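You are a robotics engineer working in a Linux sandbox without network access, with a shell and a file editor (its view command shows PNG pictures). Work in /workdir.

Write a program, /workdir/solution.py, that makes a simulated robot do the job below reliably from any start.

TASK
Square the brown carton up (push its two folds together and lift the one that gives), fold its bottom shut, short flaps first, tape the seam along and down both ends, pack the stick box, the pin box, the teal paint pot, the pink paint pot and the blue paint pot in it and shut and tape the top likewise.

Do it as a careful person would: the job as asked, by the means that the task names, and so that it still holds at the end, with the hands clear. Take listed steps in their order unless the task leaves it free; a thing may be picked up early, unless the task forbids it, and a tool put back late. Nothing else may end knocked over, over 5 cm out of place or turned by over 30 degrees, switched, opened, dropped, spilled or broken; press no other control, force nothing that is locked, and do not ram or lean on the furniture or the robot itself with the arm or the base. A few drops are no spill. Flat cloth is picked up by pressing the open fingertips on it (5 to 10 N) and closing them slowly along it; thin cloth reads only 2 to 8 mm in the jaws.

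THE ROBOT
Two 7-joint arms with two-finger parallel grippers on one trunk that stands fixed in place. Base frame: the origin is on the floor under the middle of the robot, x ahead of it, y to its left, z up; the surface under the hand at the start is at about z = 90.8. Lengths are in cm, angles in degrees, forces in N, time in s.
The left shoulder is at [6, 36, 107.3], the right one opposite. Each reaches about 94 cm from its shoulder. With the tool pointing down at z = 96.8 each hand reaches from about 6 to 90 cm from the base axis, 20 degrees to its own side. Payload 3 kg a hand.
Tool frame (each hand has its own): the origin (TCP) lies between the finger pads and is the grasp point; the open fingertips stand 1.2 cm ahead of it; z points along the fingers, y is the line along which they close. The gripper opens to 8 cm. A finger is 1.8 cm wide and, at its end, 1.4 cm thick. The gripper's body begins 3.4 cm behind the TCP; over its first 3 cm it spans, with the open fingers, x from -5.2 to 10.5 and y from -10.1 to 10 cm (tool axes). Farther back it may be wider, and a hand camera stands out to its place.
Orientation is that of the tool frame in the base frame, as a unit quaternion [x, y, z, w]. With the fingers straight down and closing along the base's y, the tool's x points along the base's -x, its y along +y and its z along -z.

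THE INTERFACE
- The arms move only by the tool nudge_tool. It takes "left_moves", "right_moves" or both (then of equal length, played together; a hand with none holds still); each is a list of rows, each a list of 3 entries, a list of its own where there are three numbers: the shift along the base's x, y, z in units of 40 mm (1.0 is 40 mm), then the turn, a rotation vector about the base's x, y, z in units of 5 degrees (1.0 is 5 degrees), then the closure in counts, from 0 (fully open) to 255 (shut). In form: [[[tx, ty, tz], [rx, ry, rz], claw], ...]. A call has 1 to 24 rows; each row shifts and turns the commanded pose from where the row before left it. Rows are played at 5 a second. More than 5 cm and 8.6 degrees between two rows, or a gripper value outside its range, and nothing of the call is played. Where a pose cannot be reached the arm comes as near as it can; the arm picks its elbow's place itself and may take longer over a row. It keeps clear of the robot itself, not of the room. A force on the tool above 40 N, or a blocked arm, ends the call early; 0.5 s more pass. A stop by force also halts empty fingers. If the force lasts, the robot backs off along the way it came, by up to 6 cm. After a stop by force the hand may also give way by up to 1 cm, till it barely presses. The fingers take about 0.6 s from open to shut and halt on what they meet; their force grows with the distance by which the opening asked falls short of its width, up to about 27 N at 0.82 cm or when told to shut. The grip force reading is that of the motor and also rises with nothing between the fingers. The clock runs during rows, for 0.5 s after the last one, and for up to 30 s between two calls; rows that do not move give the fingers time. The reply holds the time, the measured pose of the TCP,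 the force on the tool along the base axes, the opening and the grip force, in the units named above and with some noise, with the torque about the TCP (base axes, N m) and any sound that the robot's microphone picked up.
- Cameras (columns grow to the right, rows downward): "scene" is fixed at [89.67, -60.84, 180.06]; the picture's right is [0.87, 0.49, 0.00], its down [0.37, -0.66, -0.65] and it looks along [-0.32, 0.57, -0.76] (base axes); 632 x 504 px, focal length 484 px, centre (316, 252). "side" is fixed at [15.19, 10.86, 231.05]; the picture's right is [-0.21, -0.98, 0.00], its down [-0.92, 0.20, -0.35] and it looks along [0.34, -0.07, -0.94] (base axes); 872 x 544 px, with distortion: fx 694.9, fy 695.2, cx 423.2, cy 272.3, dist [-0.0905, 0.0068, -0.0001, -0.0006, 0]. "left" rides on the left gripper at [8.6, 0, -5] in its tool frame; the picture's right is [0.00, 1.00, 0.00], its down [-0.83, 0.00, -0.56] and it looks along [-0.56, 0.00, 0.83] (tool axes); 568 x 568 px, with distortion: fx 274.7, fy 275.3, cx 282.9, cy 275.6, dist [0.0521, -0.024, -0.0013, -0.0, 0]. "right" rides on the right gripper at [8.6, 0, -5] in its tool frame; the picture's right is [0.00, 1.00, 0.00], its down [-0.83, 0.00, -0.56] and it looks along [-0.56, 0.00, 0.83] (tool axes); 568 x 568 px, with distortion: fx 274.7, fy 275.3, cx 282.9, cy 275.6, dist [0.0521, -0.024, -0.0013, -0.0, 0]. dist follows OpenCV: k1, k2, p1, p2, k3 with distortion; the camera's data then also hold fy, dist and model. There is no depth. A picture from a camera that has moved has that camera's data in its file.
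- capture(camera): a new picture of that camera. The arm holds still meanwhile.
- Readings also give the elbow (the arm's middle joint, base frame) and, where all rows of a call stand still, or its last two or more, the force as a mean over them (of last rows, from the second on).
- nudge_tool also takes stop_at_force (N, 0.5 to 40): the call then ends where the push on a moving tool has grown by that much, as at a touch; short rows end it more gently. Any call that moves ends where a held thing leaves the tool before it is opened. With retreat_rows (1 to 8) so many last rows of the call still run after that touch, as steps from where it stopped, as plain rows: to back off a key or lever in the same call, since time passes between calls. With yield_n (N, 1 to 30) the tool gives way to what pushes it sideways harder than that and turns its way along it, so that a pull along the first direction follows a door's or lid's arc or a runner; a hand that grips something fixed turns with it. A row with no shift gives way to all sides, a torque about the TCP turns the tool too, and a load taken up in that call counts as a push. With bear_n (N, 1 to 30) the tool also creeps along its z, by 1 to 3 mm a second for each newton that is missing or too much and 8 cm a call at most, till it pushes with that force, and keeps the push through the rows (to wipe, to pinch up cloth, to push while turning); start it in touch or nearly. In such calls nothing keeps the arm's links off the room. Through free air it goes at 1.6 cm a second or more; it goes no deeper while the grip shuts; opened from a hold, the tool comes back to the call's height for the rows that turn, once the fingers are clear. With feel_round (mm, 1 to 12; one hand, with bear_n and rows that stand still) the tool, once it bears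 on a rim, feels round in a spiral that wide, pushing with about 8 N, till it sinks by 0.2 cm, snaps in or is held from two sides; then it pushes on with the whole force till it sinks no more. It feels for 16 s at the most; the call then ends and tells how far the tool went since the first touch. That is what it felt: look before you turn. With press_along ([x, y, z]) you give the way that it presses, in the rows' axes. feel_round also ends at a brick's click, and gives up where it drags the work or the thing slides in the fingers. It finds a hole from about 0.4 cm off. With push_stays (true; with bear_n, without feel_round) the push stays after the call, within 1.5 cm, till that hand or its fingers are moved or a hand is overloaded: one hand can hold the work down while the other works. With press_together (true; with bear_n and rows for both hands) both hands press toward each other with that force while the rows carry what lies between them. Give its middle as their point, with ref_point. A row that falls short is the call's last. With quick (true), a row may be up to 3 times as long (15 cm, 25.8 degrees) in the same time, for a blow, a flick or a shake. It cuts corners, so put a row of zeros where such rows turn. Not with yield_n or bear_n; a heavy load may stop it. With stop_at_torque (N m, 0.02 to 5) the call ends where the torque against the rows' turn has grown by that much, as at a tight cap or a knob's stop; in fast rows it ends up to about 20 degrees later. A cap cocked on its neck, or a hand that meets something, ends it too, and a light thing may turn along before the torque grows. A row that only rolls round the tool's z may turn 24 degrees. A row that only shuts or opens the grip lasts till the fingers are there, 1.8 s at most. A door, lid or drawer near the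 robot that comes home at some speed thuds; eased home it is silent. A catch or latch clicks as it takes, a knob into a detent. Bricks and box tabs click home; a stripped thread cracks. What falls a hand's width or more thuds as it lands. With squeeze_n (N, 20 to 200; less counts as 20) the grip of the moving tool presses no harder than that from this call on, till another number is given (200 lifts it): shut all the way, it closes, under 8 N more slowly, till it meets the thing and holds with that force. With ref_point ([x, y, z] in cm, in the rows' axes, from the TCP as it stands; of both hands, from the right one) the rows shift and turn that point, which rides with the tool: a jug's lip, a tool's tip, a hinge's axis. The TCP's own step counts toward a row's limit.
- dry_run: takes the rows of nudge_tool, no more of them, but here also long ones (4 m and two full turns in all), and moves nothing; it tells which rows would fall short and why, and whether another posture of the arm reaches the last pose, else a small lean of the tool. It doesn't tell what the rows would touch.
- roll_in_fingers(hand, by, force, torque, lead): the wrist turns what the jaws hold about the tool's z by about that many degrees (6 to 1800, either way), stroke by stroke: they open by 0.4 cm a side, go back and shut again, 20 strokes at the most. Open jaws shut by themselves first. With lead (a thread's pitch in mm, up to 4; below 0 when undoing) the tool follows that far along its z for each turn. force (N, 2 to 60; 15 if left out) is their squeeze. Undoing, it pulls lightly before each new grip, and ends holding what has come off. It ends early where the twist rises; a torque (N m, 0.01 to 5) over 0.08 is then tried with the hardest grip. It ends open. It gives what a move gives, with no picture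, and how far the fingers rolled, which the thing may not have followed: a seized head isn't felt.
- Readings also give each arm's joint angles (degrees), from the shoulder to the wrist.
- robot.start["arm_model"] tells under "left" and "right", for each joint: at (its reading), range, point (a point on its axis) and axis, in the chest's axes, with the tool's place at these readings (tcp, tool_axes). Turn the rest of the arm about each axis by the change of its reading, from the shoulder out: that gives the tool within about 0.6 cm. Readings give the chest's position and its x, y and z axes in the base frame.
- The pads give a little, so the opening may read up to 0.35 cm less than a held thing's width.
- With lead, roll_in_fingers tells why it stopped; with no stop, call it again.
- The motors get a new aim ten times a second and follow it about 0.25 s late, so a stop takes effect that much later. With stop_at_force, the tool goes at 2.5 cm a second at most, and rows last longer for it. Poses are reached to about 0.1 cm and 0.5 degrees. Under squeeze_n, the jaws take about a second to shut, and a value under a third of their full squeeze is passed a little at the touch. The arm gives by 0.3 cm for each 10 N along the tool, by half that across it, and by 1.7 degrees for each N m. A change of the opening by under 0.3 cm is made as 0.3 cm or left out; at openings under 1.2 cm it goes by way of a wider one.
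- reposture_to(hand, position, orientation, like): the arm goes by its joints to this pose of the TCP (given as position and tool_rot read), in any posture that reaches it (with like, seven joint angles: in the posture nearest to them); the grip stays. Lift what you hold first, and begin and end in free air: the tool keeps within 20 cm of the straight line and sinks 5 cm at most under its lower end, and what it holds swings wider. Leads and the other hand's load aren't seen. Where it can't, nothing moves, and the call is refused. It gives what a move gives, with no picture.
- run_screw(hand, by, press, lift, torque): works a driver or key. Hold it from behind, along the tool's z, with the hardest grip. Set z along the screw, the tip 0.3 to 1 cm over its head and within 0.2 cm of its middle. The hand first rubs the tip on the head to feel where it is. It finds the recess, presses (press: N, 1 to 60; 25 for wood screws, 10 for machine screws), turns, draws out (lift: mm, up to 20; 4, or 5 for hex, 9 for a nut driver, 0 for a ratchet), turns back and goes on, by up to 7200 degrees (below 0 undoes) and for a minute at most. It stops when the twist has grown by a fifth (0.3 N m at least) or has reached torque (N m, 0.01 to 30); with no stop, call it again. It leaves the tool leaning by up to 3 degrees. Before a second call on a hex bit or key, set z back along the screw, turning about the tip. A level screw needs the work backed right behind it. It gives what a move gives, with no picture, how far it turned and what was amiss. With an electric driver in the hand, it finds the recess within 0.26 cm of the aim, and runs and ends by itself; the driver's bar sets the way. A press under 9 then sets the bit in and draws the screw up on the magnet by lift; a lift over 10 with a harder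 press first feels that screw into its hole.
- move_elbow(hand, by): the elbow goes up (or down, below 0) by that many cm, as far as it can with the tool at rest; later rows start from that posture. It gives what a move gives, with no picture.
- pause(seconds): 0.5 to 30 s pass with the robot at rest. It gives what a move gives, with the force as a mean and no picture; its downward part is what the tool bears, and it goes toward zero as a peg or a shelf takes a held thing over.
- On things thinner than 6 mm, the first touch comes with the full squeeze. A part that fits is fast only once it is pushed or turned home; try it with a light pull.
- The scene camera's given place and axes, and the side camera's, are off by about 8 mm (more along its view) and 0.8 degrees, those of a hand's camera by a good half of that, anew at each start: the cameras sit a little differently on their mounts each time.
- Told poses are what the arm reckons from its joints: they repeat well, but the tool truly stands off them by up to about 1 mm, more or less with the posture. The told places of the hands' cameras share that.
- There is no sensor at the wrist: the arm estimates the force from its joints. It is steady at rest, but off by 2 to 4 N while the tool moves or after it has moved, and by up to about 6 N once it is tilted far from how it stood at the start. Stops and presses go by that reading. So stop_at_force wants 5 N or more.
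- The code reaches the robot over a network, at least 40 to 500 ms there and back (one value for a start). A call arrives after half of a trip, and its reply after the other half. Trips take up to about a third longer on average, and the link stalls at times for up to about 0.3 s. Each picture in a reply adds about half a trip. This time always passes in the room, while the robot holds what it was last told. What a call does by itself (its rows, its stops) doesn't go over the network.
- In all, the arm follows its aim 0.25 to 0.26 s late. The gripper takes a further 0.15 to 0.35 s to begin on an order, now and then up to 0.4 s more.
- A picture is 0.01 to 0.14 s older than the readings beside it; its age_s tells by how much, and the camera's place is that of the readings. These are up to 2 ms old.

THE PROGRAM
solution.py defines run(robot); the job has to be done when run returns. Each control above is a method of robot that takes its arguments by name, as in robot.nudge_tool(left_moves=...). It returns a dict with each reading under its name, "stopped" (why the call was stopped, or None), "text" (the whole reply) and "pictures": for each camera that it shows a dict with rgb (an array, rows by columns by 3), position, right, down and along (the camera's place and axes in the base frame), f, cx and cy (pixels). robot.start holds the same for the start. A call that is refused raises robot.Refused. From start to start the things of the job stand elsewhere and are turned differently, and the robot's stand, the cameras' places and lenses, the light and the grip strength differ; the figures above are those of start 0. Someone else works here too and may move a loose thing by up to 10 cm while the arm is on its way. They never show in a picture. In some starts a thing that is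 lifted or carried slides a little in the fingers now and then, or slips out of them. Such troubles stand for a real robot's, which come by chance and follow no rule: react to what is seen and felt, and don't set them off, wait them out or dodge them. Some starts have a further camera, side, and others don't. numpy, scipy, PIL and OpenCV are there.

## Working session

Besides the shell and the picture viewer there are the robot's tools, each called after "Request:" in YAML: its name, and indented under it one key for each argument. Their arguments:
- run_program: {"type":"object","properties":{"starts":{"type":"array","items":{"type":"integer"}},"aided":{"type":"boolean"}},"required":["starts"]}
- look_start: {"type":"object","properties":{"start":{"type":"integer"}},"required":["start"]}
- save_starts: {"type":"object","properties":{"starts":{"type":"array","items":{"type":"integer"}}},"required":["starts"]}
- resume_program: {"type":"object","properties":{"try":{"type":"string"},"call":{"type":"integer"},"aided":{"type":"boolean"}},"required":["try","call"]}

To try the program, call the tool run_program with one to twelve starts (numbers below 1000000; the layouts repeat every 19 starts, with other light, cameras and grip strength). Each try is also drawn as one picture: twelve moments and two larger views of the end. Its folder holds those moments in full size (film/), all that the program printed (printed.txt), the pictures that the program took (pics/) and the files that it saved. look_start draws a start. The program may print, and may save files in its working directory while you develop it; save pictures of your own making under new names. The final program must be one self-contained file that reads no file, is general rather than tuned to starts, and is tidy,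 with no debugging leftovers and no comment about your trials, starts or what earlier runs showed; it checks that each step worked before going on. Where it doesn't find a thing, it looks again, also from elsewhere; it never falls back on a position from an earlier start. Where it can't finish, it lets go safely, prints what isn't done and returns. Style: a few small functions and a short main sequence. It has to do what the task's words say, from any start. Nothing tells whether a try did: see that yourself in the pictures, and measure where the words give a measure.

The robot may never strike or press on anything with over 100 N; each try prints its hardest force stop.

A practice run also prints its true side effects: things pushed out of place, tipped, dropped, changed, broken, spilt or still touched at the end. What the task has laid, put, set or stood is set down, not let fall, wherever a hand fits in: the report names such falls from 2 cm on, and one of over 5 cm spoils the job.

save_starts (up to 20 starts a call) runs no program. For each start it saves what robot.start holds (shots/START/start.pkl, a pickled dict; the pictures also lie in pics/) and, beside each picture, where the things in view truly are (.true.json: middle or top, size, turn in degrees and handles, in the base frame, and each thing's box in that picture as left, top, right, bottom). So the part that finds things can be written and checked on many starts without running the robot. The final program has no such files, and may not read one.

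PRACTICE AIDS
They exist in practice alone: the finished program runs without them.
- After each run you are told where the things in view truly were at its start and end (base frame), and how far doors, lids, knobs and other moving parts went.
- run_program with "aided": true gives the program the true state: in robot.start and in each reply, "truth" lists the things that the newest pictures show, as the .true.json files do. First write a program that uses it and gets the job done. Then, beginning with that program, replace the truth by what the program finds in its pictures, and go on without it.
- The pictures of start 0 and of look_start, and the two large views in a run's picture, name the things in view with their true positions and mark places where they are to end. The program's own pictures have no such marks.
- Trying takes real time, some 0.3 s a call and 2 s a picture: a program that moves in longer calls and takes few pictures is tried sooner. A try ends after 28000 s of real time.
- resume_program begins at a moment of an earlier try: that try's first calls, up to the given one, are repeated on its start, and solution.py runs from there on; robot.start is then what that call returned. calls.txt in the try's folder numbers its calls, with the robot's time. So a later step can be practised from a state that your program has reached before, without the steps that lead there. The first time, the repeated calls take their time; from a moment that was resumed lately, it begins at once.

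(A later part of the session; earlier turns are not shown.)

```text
truly, at the end (base frame, cm): brown carton middle [64.7, -12.5, 97.1], turned 170.0 degrees; stick box middle [66.1, -4.0, 93.6], turned -100.0 degrees; brown carton inside top [66.3, -3.9, 92.7], turned 170.0 degrees; pin box middle [57.9, 1.2, 94.4], turned 80.0 degrees; teal paint pot middle [74.4, -8.7, 94.6], turned 0.0 degrees; pink paint pot middle [56.8, -5.4, 94.6], turned 18.0 degrees; brown carton front top flap middle [65.5, -8.2, 102.2], turned to 90.2 degrees (shut 90.0, open 0.0); brown carton back top flap middle [66.7, 0.4, 102.2], turned to 90.3 degrees (shut 90.0, open 0.0); brown carton right top flap middle [58.4, -2.4, 101.8], turned to 90.0 degrees (shut 90.0, open 0.0); brown carton back wall middle [67.5, 4.7, 97.1], turned to 91.6 degrees (shut 90.0, open 0.0); brown carton left top flap middle [73.8, -5.4, 101.8], turned to 90.0 degrees (shut 90.0, open 0.0); brown carton right wall middle [54.1, -1.7, 97.1], turned to 88.4 degrees (shut 90.0, open 0.0); brown carton front bottom flap middle [65.5, -8.2, 92.1], turned to 90.0 degrees (shut 90.0, open 0.0); brown carton back bottom flap middle [66.7, 0.4, 92.1], turned to 90.0 degrees (shut 90.0, open 0.0); brown carton left wall middle [78.1, -6.1, 97.1], turned to 88.4 degrees (shut 90.0, open 0.0); brown carton left bottom flap middle [73.8, -5.4, 92.4], turned to 89.7 degrees (shut 90.0, open 0.0)
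truly, parts that move: brown carton back bottom flap turns from 90 (shut) to 0 (open) degrees: 0 at the start, -0.3 to 90.3 on the way, 90 at the end; brown carton right bottom flap turns from 90 (shut) to 0 (open) degrees: -0 at the start, -0.5 to 128.5 on the way, 89.7 at the end; brown carton back wall turns from 90 (shut) to 0 (open) degrees: 178 at the start, 85.5 to 178 on the way, 91.6 at the end; brown carton right wall turns from 90 (shut) to 0 (open) degrees: 2 at the start, 2 to 94.5 on the way, 88.4 at the end; brown carton front bottom flap turns from 90 (shut) to 0 (open) degrees: 0 at the start, -0.4 to 90.3 on the way, 90 at the end; brown carton left bottom flap turns from 90 (shut) to 0 (open) degrees: 0 at the start, -0.4 to 130.4 on the way, 89.7 at the end; brown carton left wall turns from 90 (shut) to 0 (open) degrees: 2 at the start, 2 to 94.5 on the way, 88.4 at the end; brown carton back top flap turns from 90 (shut) to 0 (open) degrees: 0 at the start, -6.4 to 90.3 on the way, 90.3 at the end
Looking again: the stick box has been moved.
done

start 50: the program ran to its end; ended at 1279 s after 558 calls; force stops 0; side effects: none; picture: runs/080_start50/film.png
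truly, at the start (base frame, cm): brown carton middle [83.2, -4.6, 92.1], turned -92.0 degrees; stick box middle [86.3, 35.8, 93.3], turned -47.0 degrees; brown carton inside top [78.7, -4.4, 100.7], turned -92.0 degrees; pin box middle [67.9, 40.1, 93.7], turned -114.0 degrees; teal paint pot middle [66.4, -12.8, 93.9], turned -56.0 degrees; pink paint pot middle [94.0, 13.6, 93.9], turned -4.0 degrees; blue paint pot middle [62.8, -38.4, 93.9], turned 51.0 degrees; brown carton back bottom flap middle [73.3, -21.3, 93.0], turned to 0.0 degrees (shut 90.0, open 0.0); brown carton right bottom flap middle [73.6, -24.8, 92.4], turned to -0.0 degrees (shut 90.0, open 0.0); brown carton back wall middle [82.6, -21.5, 93.0], turned to 178.0 degrees (shut 90.0, open 0.0); brown carton right wall middle [82.5, -25.1, 92.4], turned to 2.0 degrees (shut 90.0, open 0.0); brown carton front bottom flap middle [73.8, -4.3, 92.1], turned to 0.0 degrees (shut 90.0, open 0.0); brown carton left bottom flap middle [74.3, -0.8, 92.7], turned to 0.0 degrees (shut 90.0, open 0.0)
truly, at the end (base frame, cm): brown carton middle [66.9, -12.3, 97.1], turned 169.0 degrees; stick box middle [68.4, -3.6, 93.6], turned 78.0 degrees; brown carton inside top [68.6, -3.8, 92.7], turned 169.0 degrees; pin box middle [58.6, -5.8, 94.4], turned -100.0 degrees; teal paint pot middle [76.3, -8.5, 94.6], turned -135.0 degrees; pink paint pot middle [60.3, 1.5, 94.6], turned -95.0 degrees; blue paint pot middle [77.7, -2.1, 94.6], turned -52.0 degrees; brown carton front top flap middle [67.8, -8.1, 102.2], turned to 90.2 degrees (shut 90.0, open 0.0); brown carton back top flap middle [69.0, 0.6, 102.2], turned to 90.3 degrees (shut 90.0, open 0.0); brown carton right top flap middle [60.7, -2.1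, 101.8], turned to 90.0 degrees (shut 90.0, open 0.0); brown carton back wall middle [69.9, 4.8, 97.1], turned to 91.8 degrees (shut 90.0, open 0.0); brown carton left top flap middle [76.1, -5.4, 101.8], turned to 90.0 degrees (shut 90.0, open 0.0); brown carton right wall middle [56.4, -1.4, 97.1], turned to 88.2 degrees (shut 90.0, open 0.0); brown carton back bottom flap middle [69.0, 0.6, 92.1], turned to 90.0 degrees (shut 90.0, open 0.0); brown carton front bottom flap middle [67.8, -8.1, 92.1], turned to 90.0 degrees (shut 90.0, open 0.0); brown carton left wall middle [80.3, -6.1, 97.1], turned to 88.2 degrees (shut 90.0, open 0.0)
truly, parts that move: brown carton back bottom flap turns from 90 (shut) to 0 (open) degrees: 0 at the start, -0.6 to 90.3 on the way, 90 at the end; brown carton right bottom flap turns from 90 (shut) to 0 (open) degrees: -0 at the start, -0.5 to 125.9 on the way, 89.7 at the end; brown carton back wall turns from 90 (shut) to 0 (open) degrees: 178 at the start, 85.9 to 178 on the way, 91.8 at the end; brown carton right wall turns from 90 (shut) to 0 (open) degrees: 2 at the start, 2 to 94.1 on the way, 88.2 at the end; brown carton front bottom flap turns from 90 (shut) to 0 (open) degrees: 0 at the start, -0.6 to 90.3 on the way, 90 at the end; brown carton left bottom flap turns from 90 (shut) to 0 (open) degrees: 0 at the start, -0.6 to 126.6 on the way, 89.7 at the end; brown carton left wall turns from 90 (shut) to 0 (open) degrees: 2 at the start, 2 to 94.1 on the way, 88.2 at the end; brown carton back top flap turns from 90 (shut) to 0 (open) degrees: 0 at the start, -6.9 to 90.3 on the way, 90.3 at the end
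Looking again: the tape gun has been moved.
done
```

```bash
cd /workdir && python3 dev/sum.py 080 | cut -c1-260
```

```text
     FAILED 1693.4 too many attempts [('pack', 1419), ('keep_at', 657)]
080_start114 ['turn_upright1'] rips 02029020 grip 28.5 err {'blue': 0.6} carton 0.4 share 0.77 corner 88.5 89.2 tape 0.53 parks 19
080_start116 ['tape_seam1'] rips 0212903003129030 grip 33.5 err {} carton 0.5 share 0.69 corner 87.7 88.7 tape 0.57 parks 3
080_start117 ['tape_seam1'] rips 0302903003029040 grip 38.6 err {'pin ': 0.8} carton 0.4 share 0.77 corner 88.5 89.4 tape 0.54 parks 7
080_start120 ['tape_seam1'] rips 0302903003029040 grip 37.9 err {} carton 0.5 share 0.75 corner 87.5 88.6 tape 0.46 parks 3
080_start121 ['tape_seam1'] rips 0302903003038040 grip 39.9 err {} carton 0.5 share 0.77 corner 87.4 88.4 tape 0.45 parks 3
     FAILED 217.4 the right hand can't reach [ 67.  -5. 117.] [('fold_shut', 1409), ('turn_carton', 840), ('ready_both', 248), ('ready', 260)]
080_start123 ['creased0'] rips  grip 0 err {} carton 0.4 share 0.78 corner 88.6 89.2 tape 0 parks 2
080_start126 ['tape_seam1'] rips 0302903003038020 grip 32.1 err {'tape': 0.5} carton 0.4 share 0.77 corner 87.6 89.4 tape 0.46 parks 4
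080_start132 ['tape_seam1'] rips 0302903003038030 grip 25.4 err {} carton 0.6 share 0.71 corner 87.7 89.5 tape 0.51 parks 2
080_start34 ['tape_seam1'] rips 0302903003038040 grip 40.1 err {} carton 0.4 share 0.64 corner 87.6 89.1 tape 0.52 parks 3
     force (15.5, -4.3, 13) 1012.6  [3.7, -1.8, 15.3] [-1.3, 2.6, 39.4] 7.85 2.21  l[-0.04, -0.21, 1.07] r[-0.41, -0.04, 2.77]
080_start50 ['tape_seam1'] rips 03029030000000000000002038040 grip 34.2 err {'tape': 6.9} carton 0.5 share 0.70 corner 87.4 88.3 tape 0.54 parks 5
```

```bash
cd /workdir; grep -A4 "park stick" runs/080_start114/log.txt | head -24 | cut -c1-100; for s in 117 121 132 34 50; do echo $s; grep -A2 "park stick\|park pin" runs/080_start$s/log.txt | cut -c1-100 | grep -v '^--'| paste - - - | tr -s ' '; done; awk '/== fold_shut1/,0' runs/080_start50/log.txt | head -14 | cut -c1-140
```

```text
  park stick box left [95. 32.] grip [ 0 42  0] ('->', 82.0, 32.0)
  see stick box [ 94.6  32.3 -87.9] 1.00 err [-0.08  0.04]
  see stick box [94.7 32.4 92. ] 1.00 err [-0.1   0.06]
Looking again: the stick box has been moved.
  see stick box [94.9 32.2 92. ] 1.00 err [ 0.08 -0.1 ]
--
  park stick box left [95. 32.] grip [ 0 42  0] ('->', 82.0, 32.0)
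  see stick box [94.7 32.3 92.1] 1.00 err [-0.11  0.03]
  see stick box [94.7 32.3 92. ] 1.00 err [-0.07  0.05]
Looking again: the stick box has been moved.
  see stick box [94.9 32.2 92.1] 1.00 err [ 0.14 -0.09]
--
  park stick box left [95. 32.] grip [ 0 42  0] ('->', 82.0, 32.0)
  see stick box [94.7 32.3 92.1] 1.00 err [-0.06  0.03]
  see stick box [94.8 32.3 92. ] 1.00 err [-0.09  0.04]
Looking again: the stick box has been moved.
  see stick box [95.  32.2 92.2] 1.00 err [ 0.11 -0.12]
--
  park stick box left [95. 32.] grip [ 0 42  0] ('->', 82.0, 32.0)
  see stick box [94.8 32.3 92.2] 1.00 err [-0.1   0.04]
  see stick box [94.9 32.4 92. ] 1.00 err [-0.04  0.06]
Looking again: the stick box has been moved.
  see stick box [95.  32.2 92.2] 1.00 err [ 0.15 -0.08]
--
117
 park pink paint pot left [66. 18.] grip [0. 0. 7.] ('->', 64.0, 26.0)	 see pink paint pot [65.8 18.3 2.1] 1.00 err [ 0.11 -0.01]	took pink paint pot 103.7 [0.3, 0.1, 0.9] [-0.3, 0.6, -0.4] 4.74 8.0 
 park pin box left [76. 11.] grip [9. 0. 7.] ('->', 78.0, 20.0)	 see pin box [75.8 10.6 9.6] 0.98 err [-0.12 0.01]	took pin box 130.4 (77.8, -10.1, 92.0, -118.0, 0) [0.8, -0.4, 0.7] [-0.4, 0.7, -1.0] 4.86 8.0 
 park stick box left [90. 21.] grip [ 0 30 0] ('->', 82.0, 22.0)	 see stick box [89.1 21.4 96.5] 1.00 err [-0.02 0.09]	 see stick box [ 82.5 22. 120. ] 1.00 err [0.09 0.13]
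 park stick box left [83. 22.] grip [120. -15. 7.] ('->', 80.0, 22.0)	 see stick box [ 82.5 22.1 119.7] 1.00 err [0.1 0.17]	took stick box 934.6 btf=-7 ftf=-7 (54.3, -4.2, 97.1, 90.0, 90) [-1.4, -0.8, 2.1] [-0.1, 0.1, 0.9] 4
121
 park pink paint pot left [69. 20.] grip [105. 0. 7.] ('->', 62.0, 24.0)	 see pink paint pot [ 68.7 20. -11.5] 0.88 err [ 0.07 -0.03]	took pink paint pot 92.7 (73.9, 4.2, 91.9, -87.0, 0) [0.8, 1.2, 1.6] [-0.3, 0.5, 0.4] 4.73 8.01 
 park stick box left [98. 34.] grip [ 0 42 0] ('->', 82.0, 34.0)	 see stick box [ 98.2 33.7 -19.7] 1.00 err [-0.01 0.13]	 see stick box [ 82.2 34.2 -19.4] 1.00 err [0.13 0.15]
132
 park pink paint pot left [65. 36.] grip [0. 0. 7.] ('->', 60.0, 40.0)	 see pink paint pot [ 65.1 36.3 -16.1] 0.77 err [ 0.06 -0.08]	took pink paint pot 69.3 (71.2, 15.8, 90.3, -83.0, 0) [-0.3, -2.3, 1.7] [-0.1, -1.8, 2.2] 4.7 8.01 
 park stick box left [98. 39.] grip [ 0 42 0] ('->', 82.0, 40.0)	 see stick box [97.7 39.3 73.8] 1.00 err [ 0.06 -0.08]	 see stick box [82.4 39.7 59.5] 1.00 err [0.19 0.04]
34
 park pink paint pot left [86. 40.] grip [45. 15. 7.] ('->', 82.0, 36.0)	 see pink paint pot [86.1 40.3 4.4] 0.80 err [0.04 0.16]	took pink paint pot 696.6 btf=-6 ftf=-6 (53.9, -4.0, 97.1, 90.0, 90) [-0.1, -0.1, 1.4] [0.7, 0.4, 0.
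 park stick box left [90. 24.] grip [ 0 30 0] ('->', 82.0, 24.0)	 see stick box [90.6 24.2 85.2] 0.99 err [ 0.13 -0.06]	 see stick box [ 82.4 24.1 117.6] 1.00 err [0.1 0. ]
 park stick box left [82. 24.] grip [118. -15. 7.] ('->', 80.0, 24.0)	 see stick box [ 82.2 23.9 117.7] 0.99 err [-0.08 -0.16]	took stick box 841.6 btf=-6 ftf=-6 (53.9, -4.0, 97.1, 90.0, 90) [1.9, 0.8, 2.3] [-0.2, 0.3, 0.4] 4.4
50
 park pink paint pot left [94. 13.] grip [-15. 46. 7.] ('->', 80.0, 26.0)	 see pink paint pot [94.1 13.6 -2.2] 1.00 err [ 0.13 -0.01]	took pink paint pot 94.5 (83.2, -4.6, 92.1, -92.0, 0) [0.9, -1.0, 1.9] [1.0, -1.0, 0.9] 4.75 7.99 
 park pin box left [68. 40.] grip [45 42 0] ('->', 68.0, 32.0)	 see pin box [68. 40.1 65.8] 1.00 err [ 0.07 -0. ]	 see pin box [68. 32.1 58.5] 1.00 err [0.11 0.09]
 park stick box left [87. 36.] grip [45 15 0] ('->', 82.0, 30.0)	 see stick box [ 86.5 35.9 -47.7] 1.00 err [0.15 0.09]	 see stick box [ 82.2 30.2 -52.5] 1.00 err [0.14 0.11]
== fold_shut1 985.7
  see tape gun [ 74.9 -46.3   7.4] 0.66 err [-0.22 -0.13]
roller [ 0.88 -0.74] 0.76 1009.1  [-0.2, -0.7, 17.2] [4.1, -0.5, -1.7] 7.85 2.24  l[-0.03, -0.22, 1.07]
(15.5, -4.3, 13) 1012.6  [3.7, -1.8, 15.3] [-1.3, 2.6, 39.4] 7.85 2.21  l[-0.04, -0.21, 1.07] r[-0.41, -0.04, 2.77]
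       0 34.1
(11.5, -0.8, 22) 1022.4  [-0.2, -0.3, 16.7] [6.8, -0.3, -3.5] 7.89 2.21  l[-0.03, -0.22, 1.07]
       0 34.5
(10.9, 1.6, 22) 1026.0  [0.2, -0.3, 16.7] [5.7, -0.6, -1.8] 7.89 2.21  l[-0.03, -0.21, 1.07]
       0 34.1
lid 100.39 1032.6  [-0.1, -0.1, 17.1] [9.0, -0.6, 0.0] 7.89 2.21  l[-0.03, -0.21, 1.07]
(5.8, 0.7, 8) 1037.6  [-0.5, -0.5, 16.9] [12.4, -0.3, -3.3] 7.89 2.67  l[-0.04, -0.22, 1.06]
       0 33.9
(15.5, -4.3, 13) 1040.8  [1.3, -1.1, 16.3] [2.0, 0.8, 14.9] 7.89 2.9  l[-0.04, -0.21, 1.07] r[-0.08, -0.01, 1.37]
       0 34.1
```

```bash
cd /workdir && wc dev/*.py solution.py
```

```text
    33     92   1944 dev/cam.py
   272   1315  11226 dev/core.py
    15     43    747 dev/crop.py
    53    305   3992 dev/dbg.py
     8     24    384 dev/ed.py
   121    690   5852 dev/erect.py
    42    178   2532 dev/fake.py
    10     40    531 dev/final.py
    13     79    931 dev/grid.py
    17    115   1526 dev/gun.py
    18     61   1148 dev/kin.py
     8     37    440 dev/lastc.py
    15     68    884 dev/lay.py
   151    492   7778 dev/lib0.py
    54    201   1923 dev/main.py
    21    109   1303 dev/mkdb.py
    18     65    870 dev/mont.py
     3      8    148 dev/off.py
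   291   1805  15670 dev/pack.py
    28    143   1860 dev/plan.py
    20     83   1463 dev/plot.py
    16     87   1122 dev/reg.py
     4     17    377 dev/scenes.py
   436   2938  23398 dev/see.py
    15     69    774 dev/sim.py
    13     79   1056 dev/stands.py
   275   1641  13339 dev/steps.py
    20    118   1443 dev/sum.py
     4     11    121 dev/t.py
     4     11    121 dev/t_all.py
    11     18    505 dev/t_chain.py
    11     16    434 dev/t_flip.py
    19     52   1010 dev/t_long1.py
    28     91   1744 dev/t_long2.py
    10     38    521 dev/t_pack.py
    13     23    727 dev/t_pinch.py
    28    115   1780 dev/t_short.py
    26     61   1295 dev/t_square.py
    25     94   1507 dev/t_stand.py
    13     60   1002 dev/vis.py
    12     44    709 dev/walls.py
  1506   8906  75521 solution.py
  3700  20442 191658 total
```

```bash
cd /workdir && cat dev/core.py dev/main.py
```

```text
"""Erects a flat carton, tapes its bottom, packs five things in it and tapes its top.

Lengths are in cm, angles in degrees, forces in N. A pose is a pair (position, rotation matrix).
"""
from contextlib import suppress
from copy import copy
from functools import cache, partial
from itertools import cycle, islice, product

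import cv2
import numpy as np
from scipy.optimize import least_squares, minimize
from scipy.spatial.transform import Rotation

HANDS = ("left", "right")
SIDE = {"left": 1, "right": -1}
X, Y, Z = np.eye(3)


class Failed(Exception):
    """A step did not work."""


class Moved(Failed):
    """A thing has been moved, or has left the fingers."""


# ---------------------------------------------------------------- geometry

def vec(*values):
    return np.array(values, float)


def sin(angle):
    return np.sin(np.radians(angle))


def cos(angle):
    return np.cos(np.radians(angle))


def norm(v):
    return np.linalg.norm(v, axis=-1)


def rot(axis, angle):
    return cv2.Rodrigues(np.asarray(axis, float) * np.radians(angle) / norm(axis))[0]


def turn_between(start, end):
    return Rotation.from_matrix(end @ start.T).as_rotvec(degrees=True)


def tool(along, camera):
    """The tool's rotation, given the way its fingers point and the side its camera is on."""
    z = along / norm(along)
    y = np.cross(z, camera)
    y /= norm(y)
    return np.column_stack([np.cross(y, z), y, z])


def leaning(azimuth, lean):
    """The tool pointing down with its camera toward an azimuth, then tipped so that the camera comes on top."""
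    return rot(Z, azimuth) @ rot(Y, -lean) @ tool(-Z, X)


def lifted(pose, by):
    return pose[0] + by * Z, pose[1]


def between(start, end, step, turn):
    """Poses from start (left out) to end, at most `step` and `turn` apart."""
    shift, twist = end[0] - start[0], turn_between(start[1], end[1])
    n = int(np.ceil(max(norm(shift) / step, norm(twist) / turn, 1) - 1e-6))
    return [(start[0] + shift * k, Rotation.from_rotvec(twist * k, degrees=True).as_matrix() @ start[1])
            for k in np.arange(1, n + 1) / n]


class Site:
    """A frame that stands upright at a place, turned by a yaw."""

    def __init__(self, at, yaw):
        self.at, self.yaw, self.axes = vec(*at), yaw, rot(Z, yaw)

    def world(self, points):
        return self.at + np.asarray(points, float) @ self.axes.T

    def local(self, points):
        return (np.asarray(points, float) - self.at) @ self.axes

    def moved(self, shift, turn=0):
        return Site(self.world(shift), self.yaw + turn)

    def toward(self, other, share):
        return Site(self.at + (other.at - self.at) * share, self.yaw + (other.yaw - self.yaw) * share)

    def pose(self, point, rotation, tip=(0, 0, 0)):
        """The pose that brings the tool's point `tip` to a point of this frame."""
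        return self.world(point - rotation @ vec(*tip)), self.axes @ rotation


# ---------------------------------------------------------------- arms

class Arm:
    """The kinematics of one arm, for choosing postures and testing reach."""

    def __init__(self, model, chest):
        self.model, self.chest = model, vec(*chest)
        self.low, self.high = np.array(model["range"], float).T + [[4], [-4]]
        self.low[3] = 28
        self.shoulder = self.forward(model["at"])[2][1]

    def forward(self, joints):
        rotation, shift, points, axes = np.eye(3), self.chest, [], []
        for axis, point, angle, zero in zip(self.model["axis"], self.model["point"], joints, self.model["at"]):
            points.append(rotation @ point + shift)
            axes.append(rotation @ axis)
            rotation = rotation @ rot(axis, angle - zero)
            shift = points[-1] - rotation @ point
        return (rotation @ self.model["tcp"] + shift, rotation @ np.transpose(self.model["tool_axes"]),
                np.array(points), np.array(axes))

    def inverse(self, joints, pose, elbow=None):
        """The joints near the given ones that reach the pose, or None; `elbow` fixes the third joint."""
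        for _ in range(40):
            tcp, rotation, points, axes = self.forward(joints)
            slope = np.vstack([np.cross(axes, tcp - points).T, 20 * axes.T])
            error = np.r_[pose[0] - tcp, 20 * np.radians(turn_between(rotation, pose[1]))]
            if elbow is not None:
                slope = np.vstack([slope, 20 * np.eye(7)[2]])
                error = np.r_[error, 20 * np.radians(elbow - joints[2])]
            if norm(error) < 0.05:
                return joints
            step = np.degrees(slope.T @ np.linalg.solve(slope @ slope.T + np.eye(len(error)), error))
            joints = np.clip(joints + step * min(1, 25 / abs(step).max()), self.low, self.high)
        return None

    def follow(self, joints, way):
        """The joints along a way of poses, or None where it can't be followed."""
        trail = [joints]
        for start, end in zip(way, way[1:]):
            for pose in between(start, end, 5, 12):
                trail.append(self.inverse(trail[-1], pose))
                if trail[-1] is None:
                    return None
        return np.array(trail)

    def wrist(self, pose):
        """About where the wrist would be."""
        back = (self.shoulder - pose[0]) @ pose[1] * [1, 1, 0]
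        return pose[0] + pose[1] @ (8.8 * back / norm(back) - 21 * Z)

    def spans(self, pose):
        """A quick test of whether a pose is within the arm's length."""
        return norm(self.wrist(pose) - self.shoulder) < 71.4

    def leftmost(self, joints, counter):
        """How far the forearm, or the elbow once it is well ahead of the trunk, reaches past the counter's left end."""
        tcp, rotation, points, axes = self.forward(joints)
        elbow = counter.local(points[3])
        forearm = counter.local([points[5], points[5] - 7.5 * axes[5], tcp - 22 * rotation[:, 2]])
        return max(elbow[1] + 11.5 + min(0, elbow[0] + 30), forearm[:, 1].max() + 6)

    def posture(self, way, counter):
        """The joints at a way's first pose from which it can be followed, tucked in so as to stay off the wall.

        Also tells how far the arm then reaches past the counter's end; that is infinite where the way can't be followed.
        """
        best = None, np.inf
        for elbow in (0, -20, -40, -60, 20):
            for forearm, wrist in product((0, -100, 100), (-45, -150, 60)):
                joints = self.inverse(vec(20 - elbow / 2, 10, elbow, 100, forearm, 70, wrist), way[0], elbow)
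                trail = None if joints is None else self.follow(joints, way)
                if trail is not None:
                    sway = max(self.leftmost(step, counter) for step in trail)
                    best = min(best, (joints, sway), key=lambda option: option[1])
                    break
            if best[1] < -2:
                break
        return best


class Rig:
    """The robot, moved by absolute poses."""

    def __init__(self, robot):
        self.robot, self.reply = robot, robot.start
        self.arm = {h: Arm(robot.start["arm_model"][h], robot.start["chest position"]) for h in HANDS}
        self.aim = {h: self.pose(h) for h in HANDS}
        self.opening = {h: 8.0 for h in HANDS}
        self.counter, self.heard = None, ""

    def pose(self, hand):
        return vec(*self.reply[hand + "_position"]), Rotation.from_quat(self.reply[hand + "_tool_rot"]).as_matrix()

    def force(self, hand):
        return vec(*self.reply[hand + "_contact_force"])

    def width(self, hand):
        return self.reply[hand + "_gripper_width"]

    def move(self, step=4.0, turn=8.0, touch=None, squeeze=None, **ways):
        """Leads one or both hands through lists of poses. With `touch`, tells whether that force stopped them."""
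        rows = {h: [] for h in ways}
        for poses in zip(*ways.values()):
            n = max(len(between(self.aim[h], pose, step, turn)) for h, pose in zip(ways, poses))
            for h, pose in zip(ways, poses):
                shift, twist = pose[0] - self.aim[h][0], turn_between(self.aim[h][1], pose[1])
                rows[h] += [[list(shift / n / 4), list(twist / n / 5), round(255 * (1 - self.opening[h] / 8))]] * n
                self.aim[h] = pose
        options = {"stop_at_force": touch} if touch else {"squeeze_n": squeeze} if squeeze else {}
        for first in range(0, max(map(len, rows.values())), 24):
            self.reply = self.robot.nudge_tool(**{h + "_moves": rows[h][first:first + 24] for h in ways}, **options)
            self.heard += self.reply.get("heard") or ""
            why = self.reply["stopped"] or "".join(str(v) for k, v in self.reply.items() if "reach" in k)
            if why:
                self.aim.update({h: self.pose(h) for h in (HANDS if self.reply["stopped"] else ways)})
                if "left the tool" in why:
                    raise Moved(why)
                if touch and self.reply["stopped"]:
                    return True
                raise Failed("the arm was stopped: " + why)
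        return False

    def both(self, pairs, **options):
        self.move(left=[pair[0] for pair in pairs], right=[pair[1] for pair in pairs], **options)

    def shift(self, hand, by, **options):
        return self.move(**{hand: [(self.aim[hand][0] + by, self.aim[hand][1])]}, **options)

    def press(self, hand, force):
        """Presses down until the hand bears about this force."""
        for _ in range(8):
            missing = force - self.force(hand)[2]
            if missing < 1.5:
                break
            self.shift(hand, -Z * min(0.5, missing / 22))

    def grip(self, squeeze=200, **openings):
        self.opening.update(openings)
        self.move(**{h: [self.aim[h]] * 5 for h in openings}, squeeze=squeeze)

    def can_follow(self, hand, way):
        return all(map(self.arm[hand].spans, way)) and self.arm[hand].posture(way, self.counter)[1] < -0.5

    def ready_both(self, pairs):
        for i, hand in enumerate(HANDS):
            self.ready(hand, [pair[i] for pair in pairs])

    def pinch(self, *hands):
        """Shuts the hands on card."""
        self.grip(**dict.fromkeys(hands, 0))
        if not all(0.15 < self.width(hand) < 0.6 for hand in hands):
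            raise Failed("a flap isn't in the fingers")

    def ready(self, hand, way, tries=3):
        """Goes through free air to a way's first pose, in a posture that suits the whole way."""
        joints = self.arm[hand].posture(way, self.counter)[0]
        if joints is None:
            raise Failed(f"the {hand} hand can't reach {way[-1][0].round()}")
        try:
            self.reply = self.robot.reposture_to(hand=hand, position=list(way[0][0]), like=list(joints),
                                                 orientation=list(Rotation.from_matrix(way[0][1]).as_quat()))
        except self.robot.Refused:
            if tries == 1:
                raise
            self.shift(hand, vec(-3, 3 * SIDE[hand], 3))
            self.ready(hand, way, tries - 1)
        self.aim[hand] = way[0]
        if self.reply["stopped"]:
            self.aim = {h: self.pose(h) for h in HANDS}
            raise Failed("the arm was stopped: " + self.reply["stopped"])


# ---------------------------------------------------------------- the job

def erect(rig, bench):
    heights = cycle((0.8, 0.95, 0.65))
    rest(rig, bench)
    keep_at(rig, bench, lambda rig, bench: make_room(rig, bench) and square_up(rig, bench, next(heights)))
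    stand_up(rig, bench)


def fold_shut(rig, bench):
    fold_short_flaps(rig, bench); SAVE(bench,'creased')
    turn_carton(rig, bench, bench.station.moved(0 * Z, 80)); SAVE(bench,'turned')
    fold_long_flaps(rig, bench)


def turn_upright(rig, bench):
    turn_over(rig, bench); SAVE(bench,'over')
    turn_carton(rig, bench, packing_site(bench), flare=35)


def pack(rig, bench):
    keep_at(rig, bench, pack_one)


STEPS = [("finding the things", survey), ("squaring the carton up", erect),
         ("folding the bottom shut", fold_shut), ("taping the bottom", tape_seam),
         ("turning the carton upright", turn_upright), ("packing the things", pack),
         ("folding the top shut", fold_shut), ("taping the top", tape_seam)]


def give_up(rig, bench):
    """Lowers what the hands hold till it rests on something, and lets go."""
    holding = [hand for hand in HANDS if not rig.opening[hand] and rig.width(hand) > 0.15]
    with suppress(Failed, rig.robot.Refused):
        if holding:
            drop = min(rig.aim[hand][0][2] for hand in holding) - bench.top - 2
            rig.move(**{hand: [lifted(rig.aim[hand], -drop)] for hand in holding}, step=0.5, touch=8)
    with suppress(Failed, rig.robot.Refused):
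        let_go(rig)


def run(robot):
    rig = Rig(robot)
    bench = Bench(rig)
    for index, (_, step) in enumerate(STEPS):
        try:
            step(rig, bench)
        except (Failed, robot.Refused) as trouble:
            print(f"Stopped: {trouble}. Not done: " + ", ".join(what for what, _ in STEPS[index:]) + ".")
            give_up(rig, bench)
            return
    print("The carton is packed and taped.")
```

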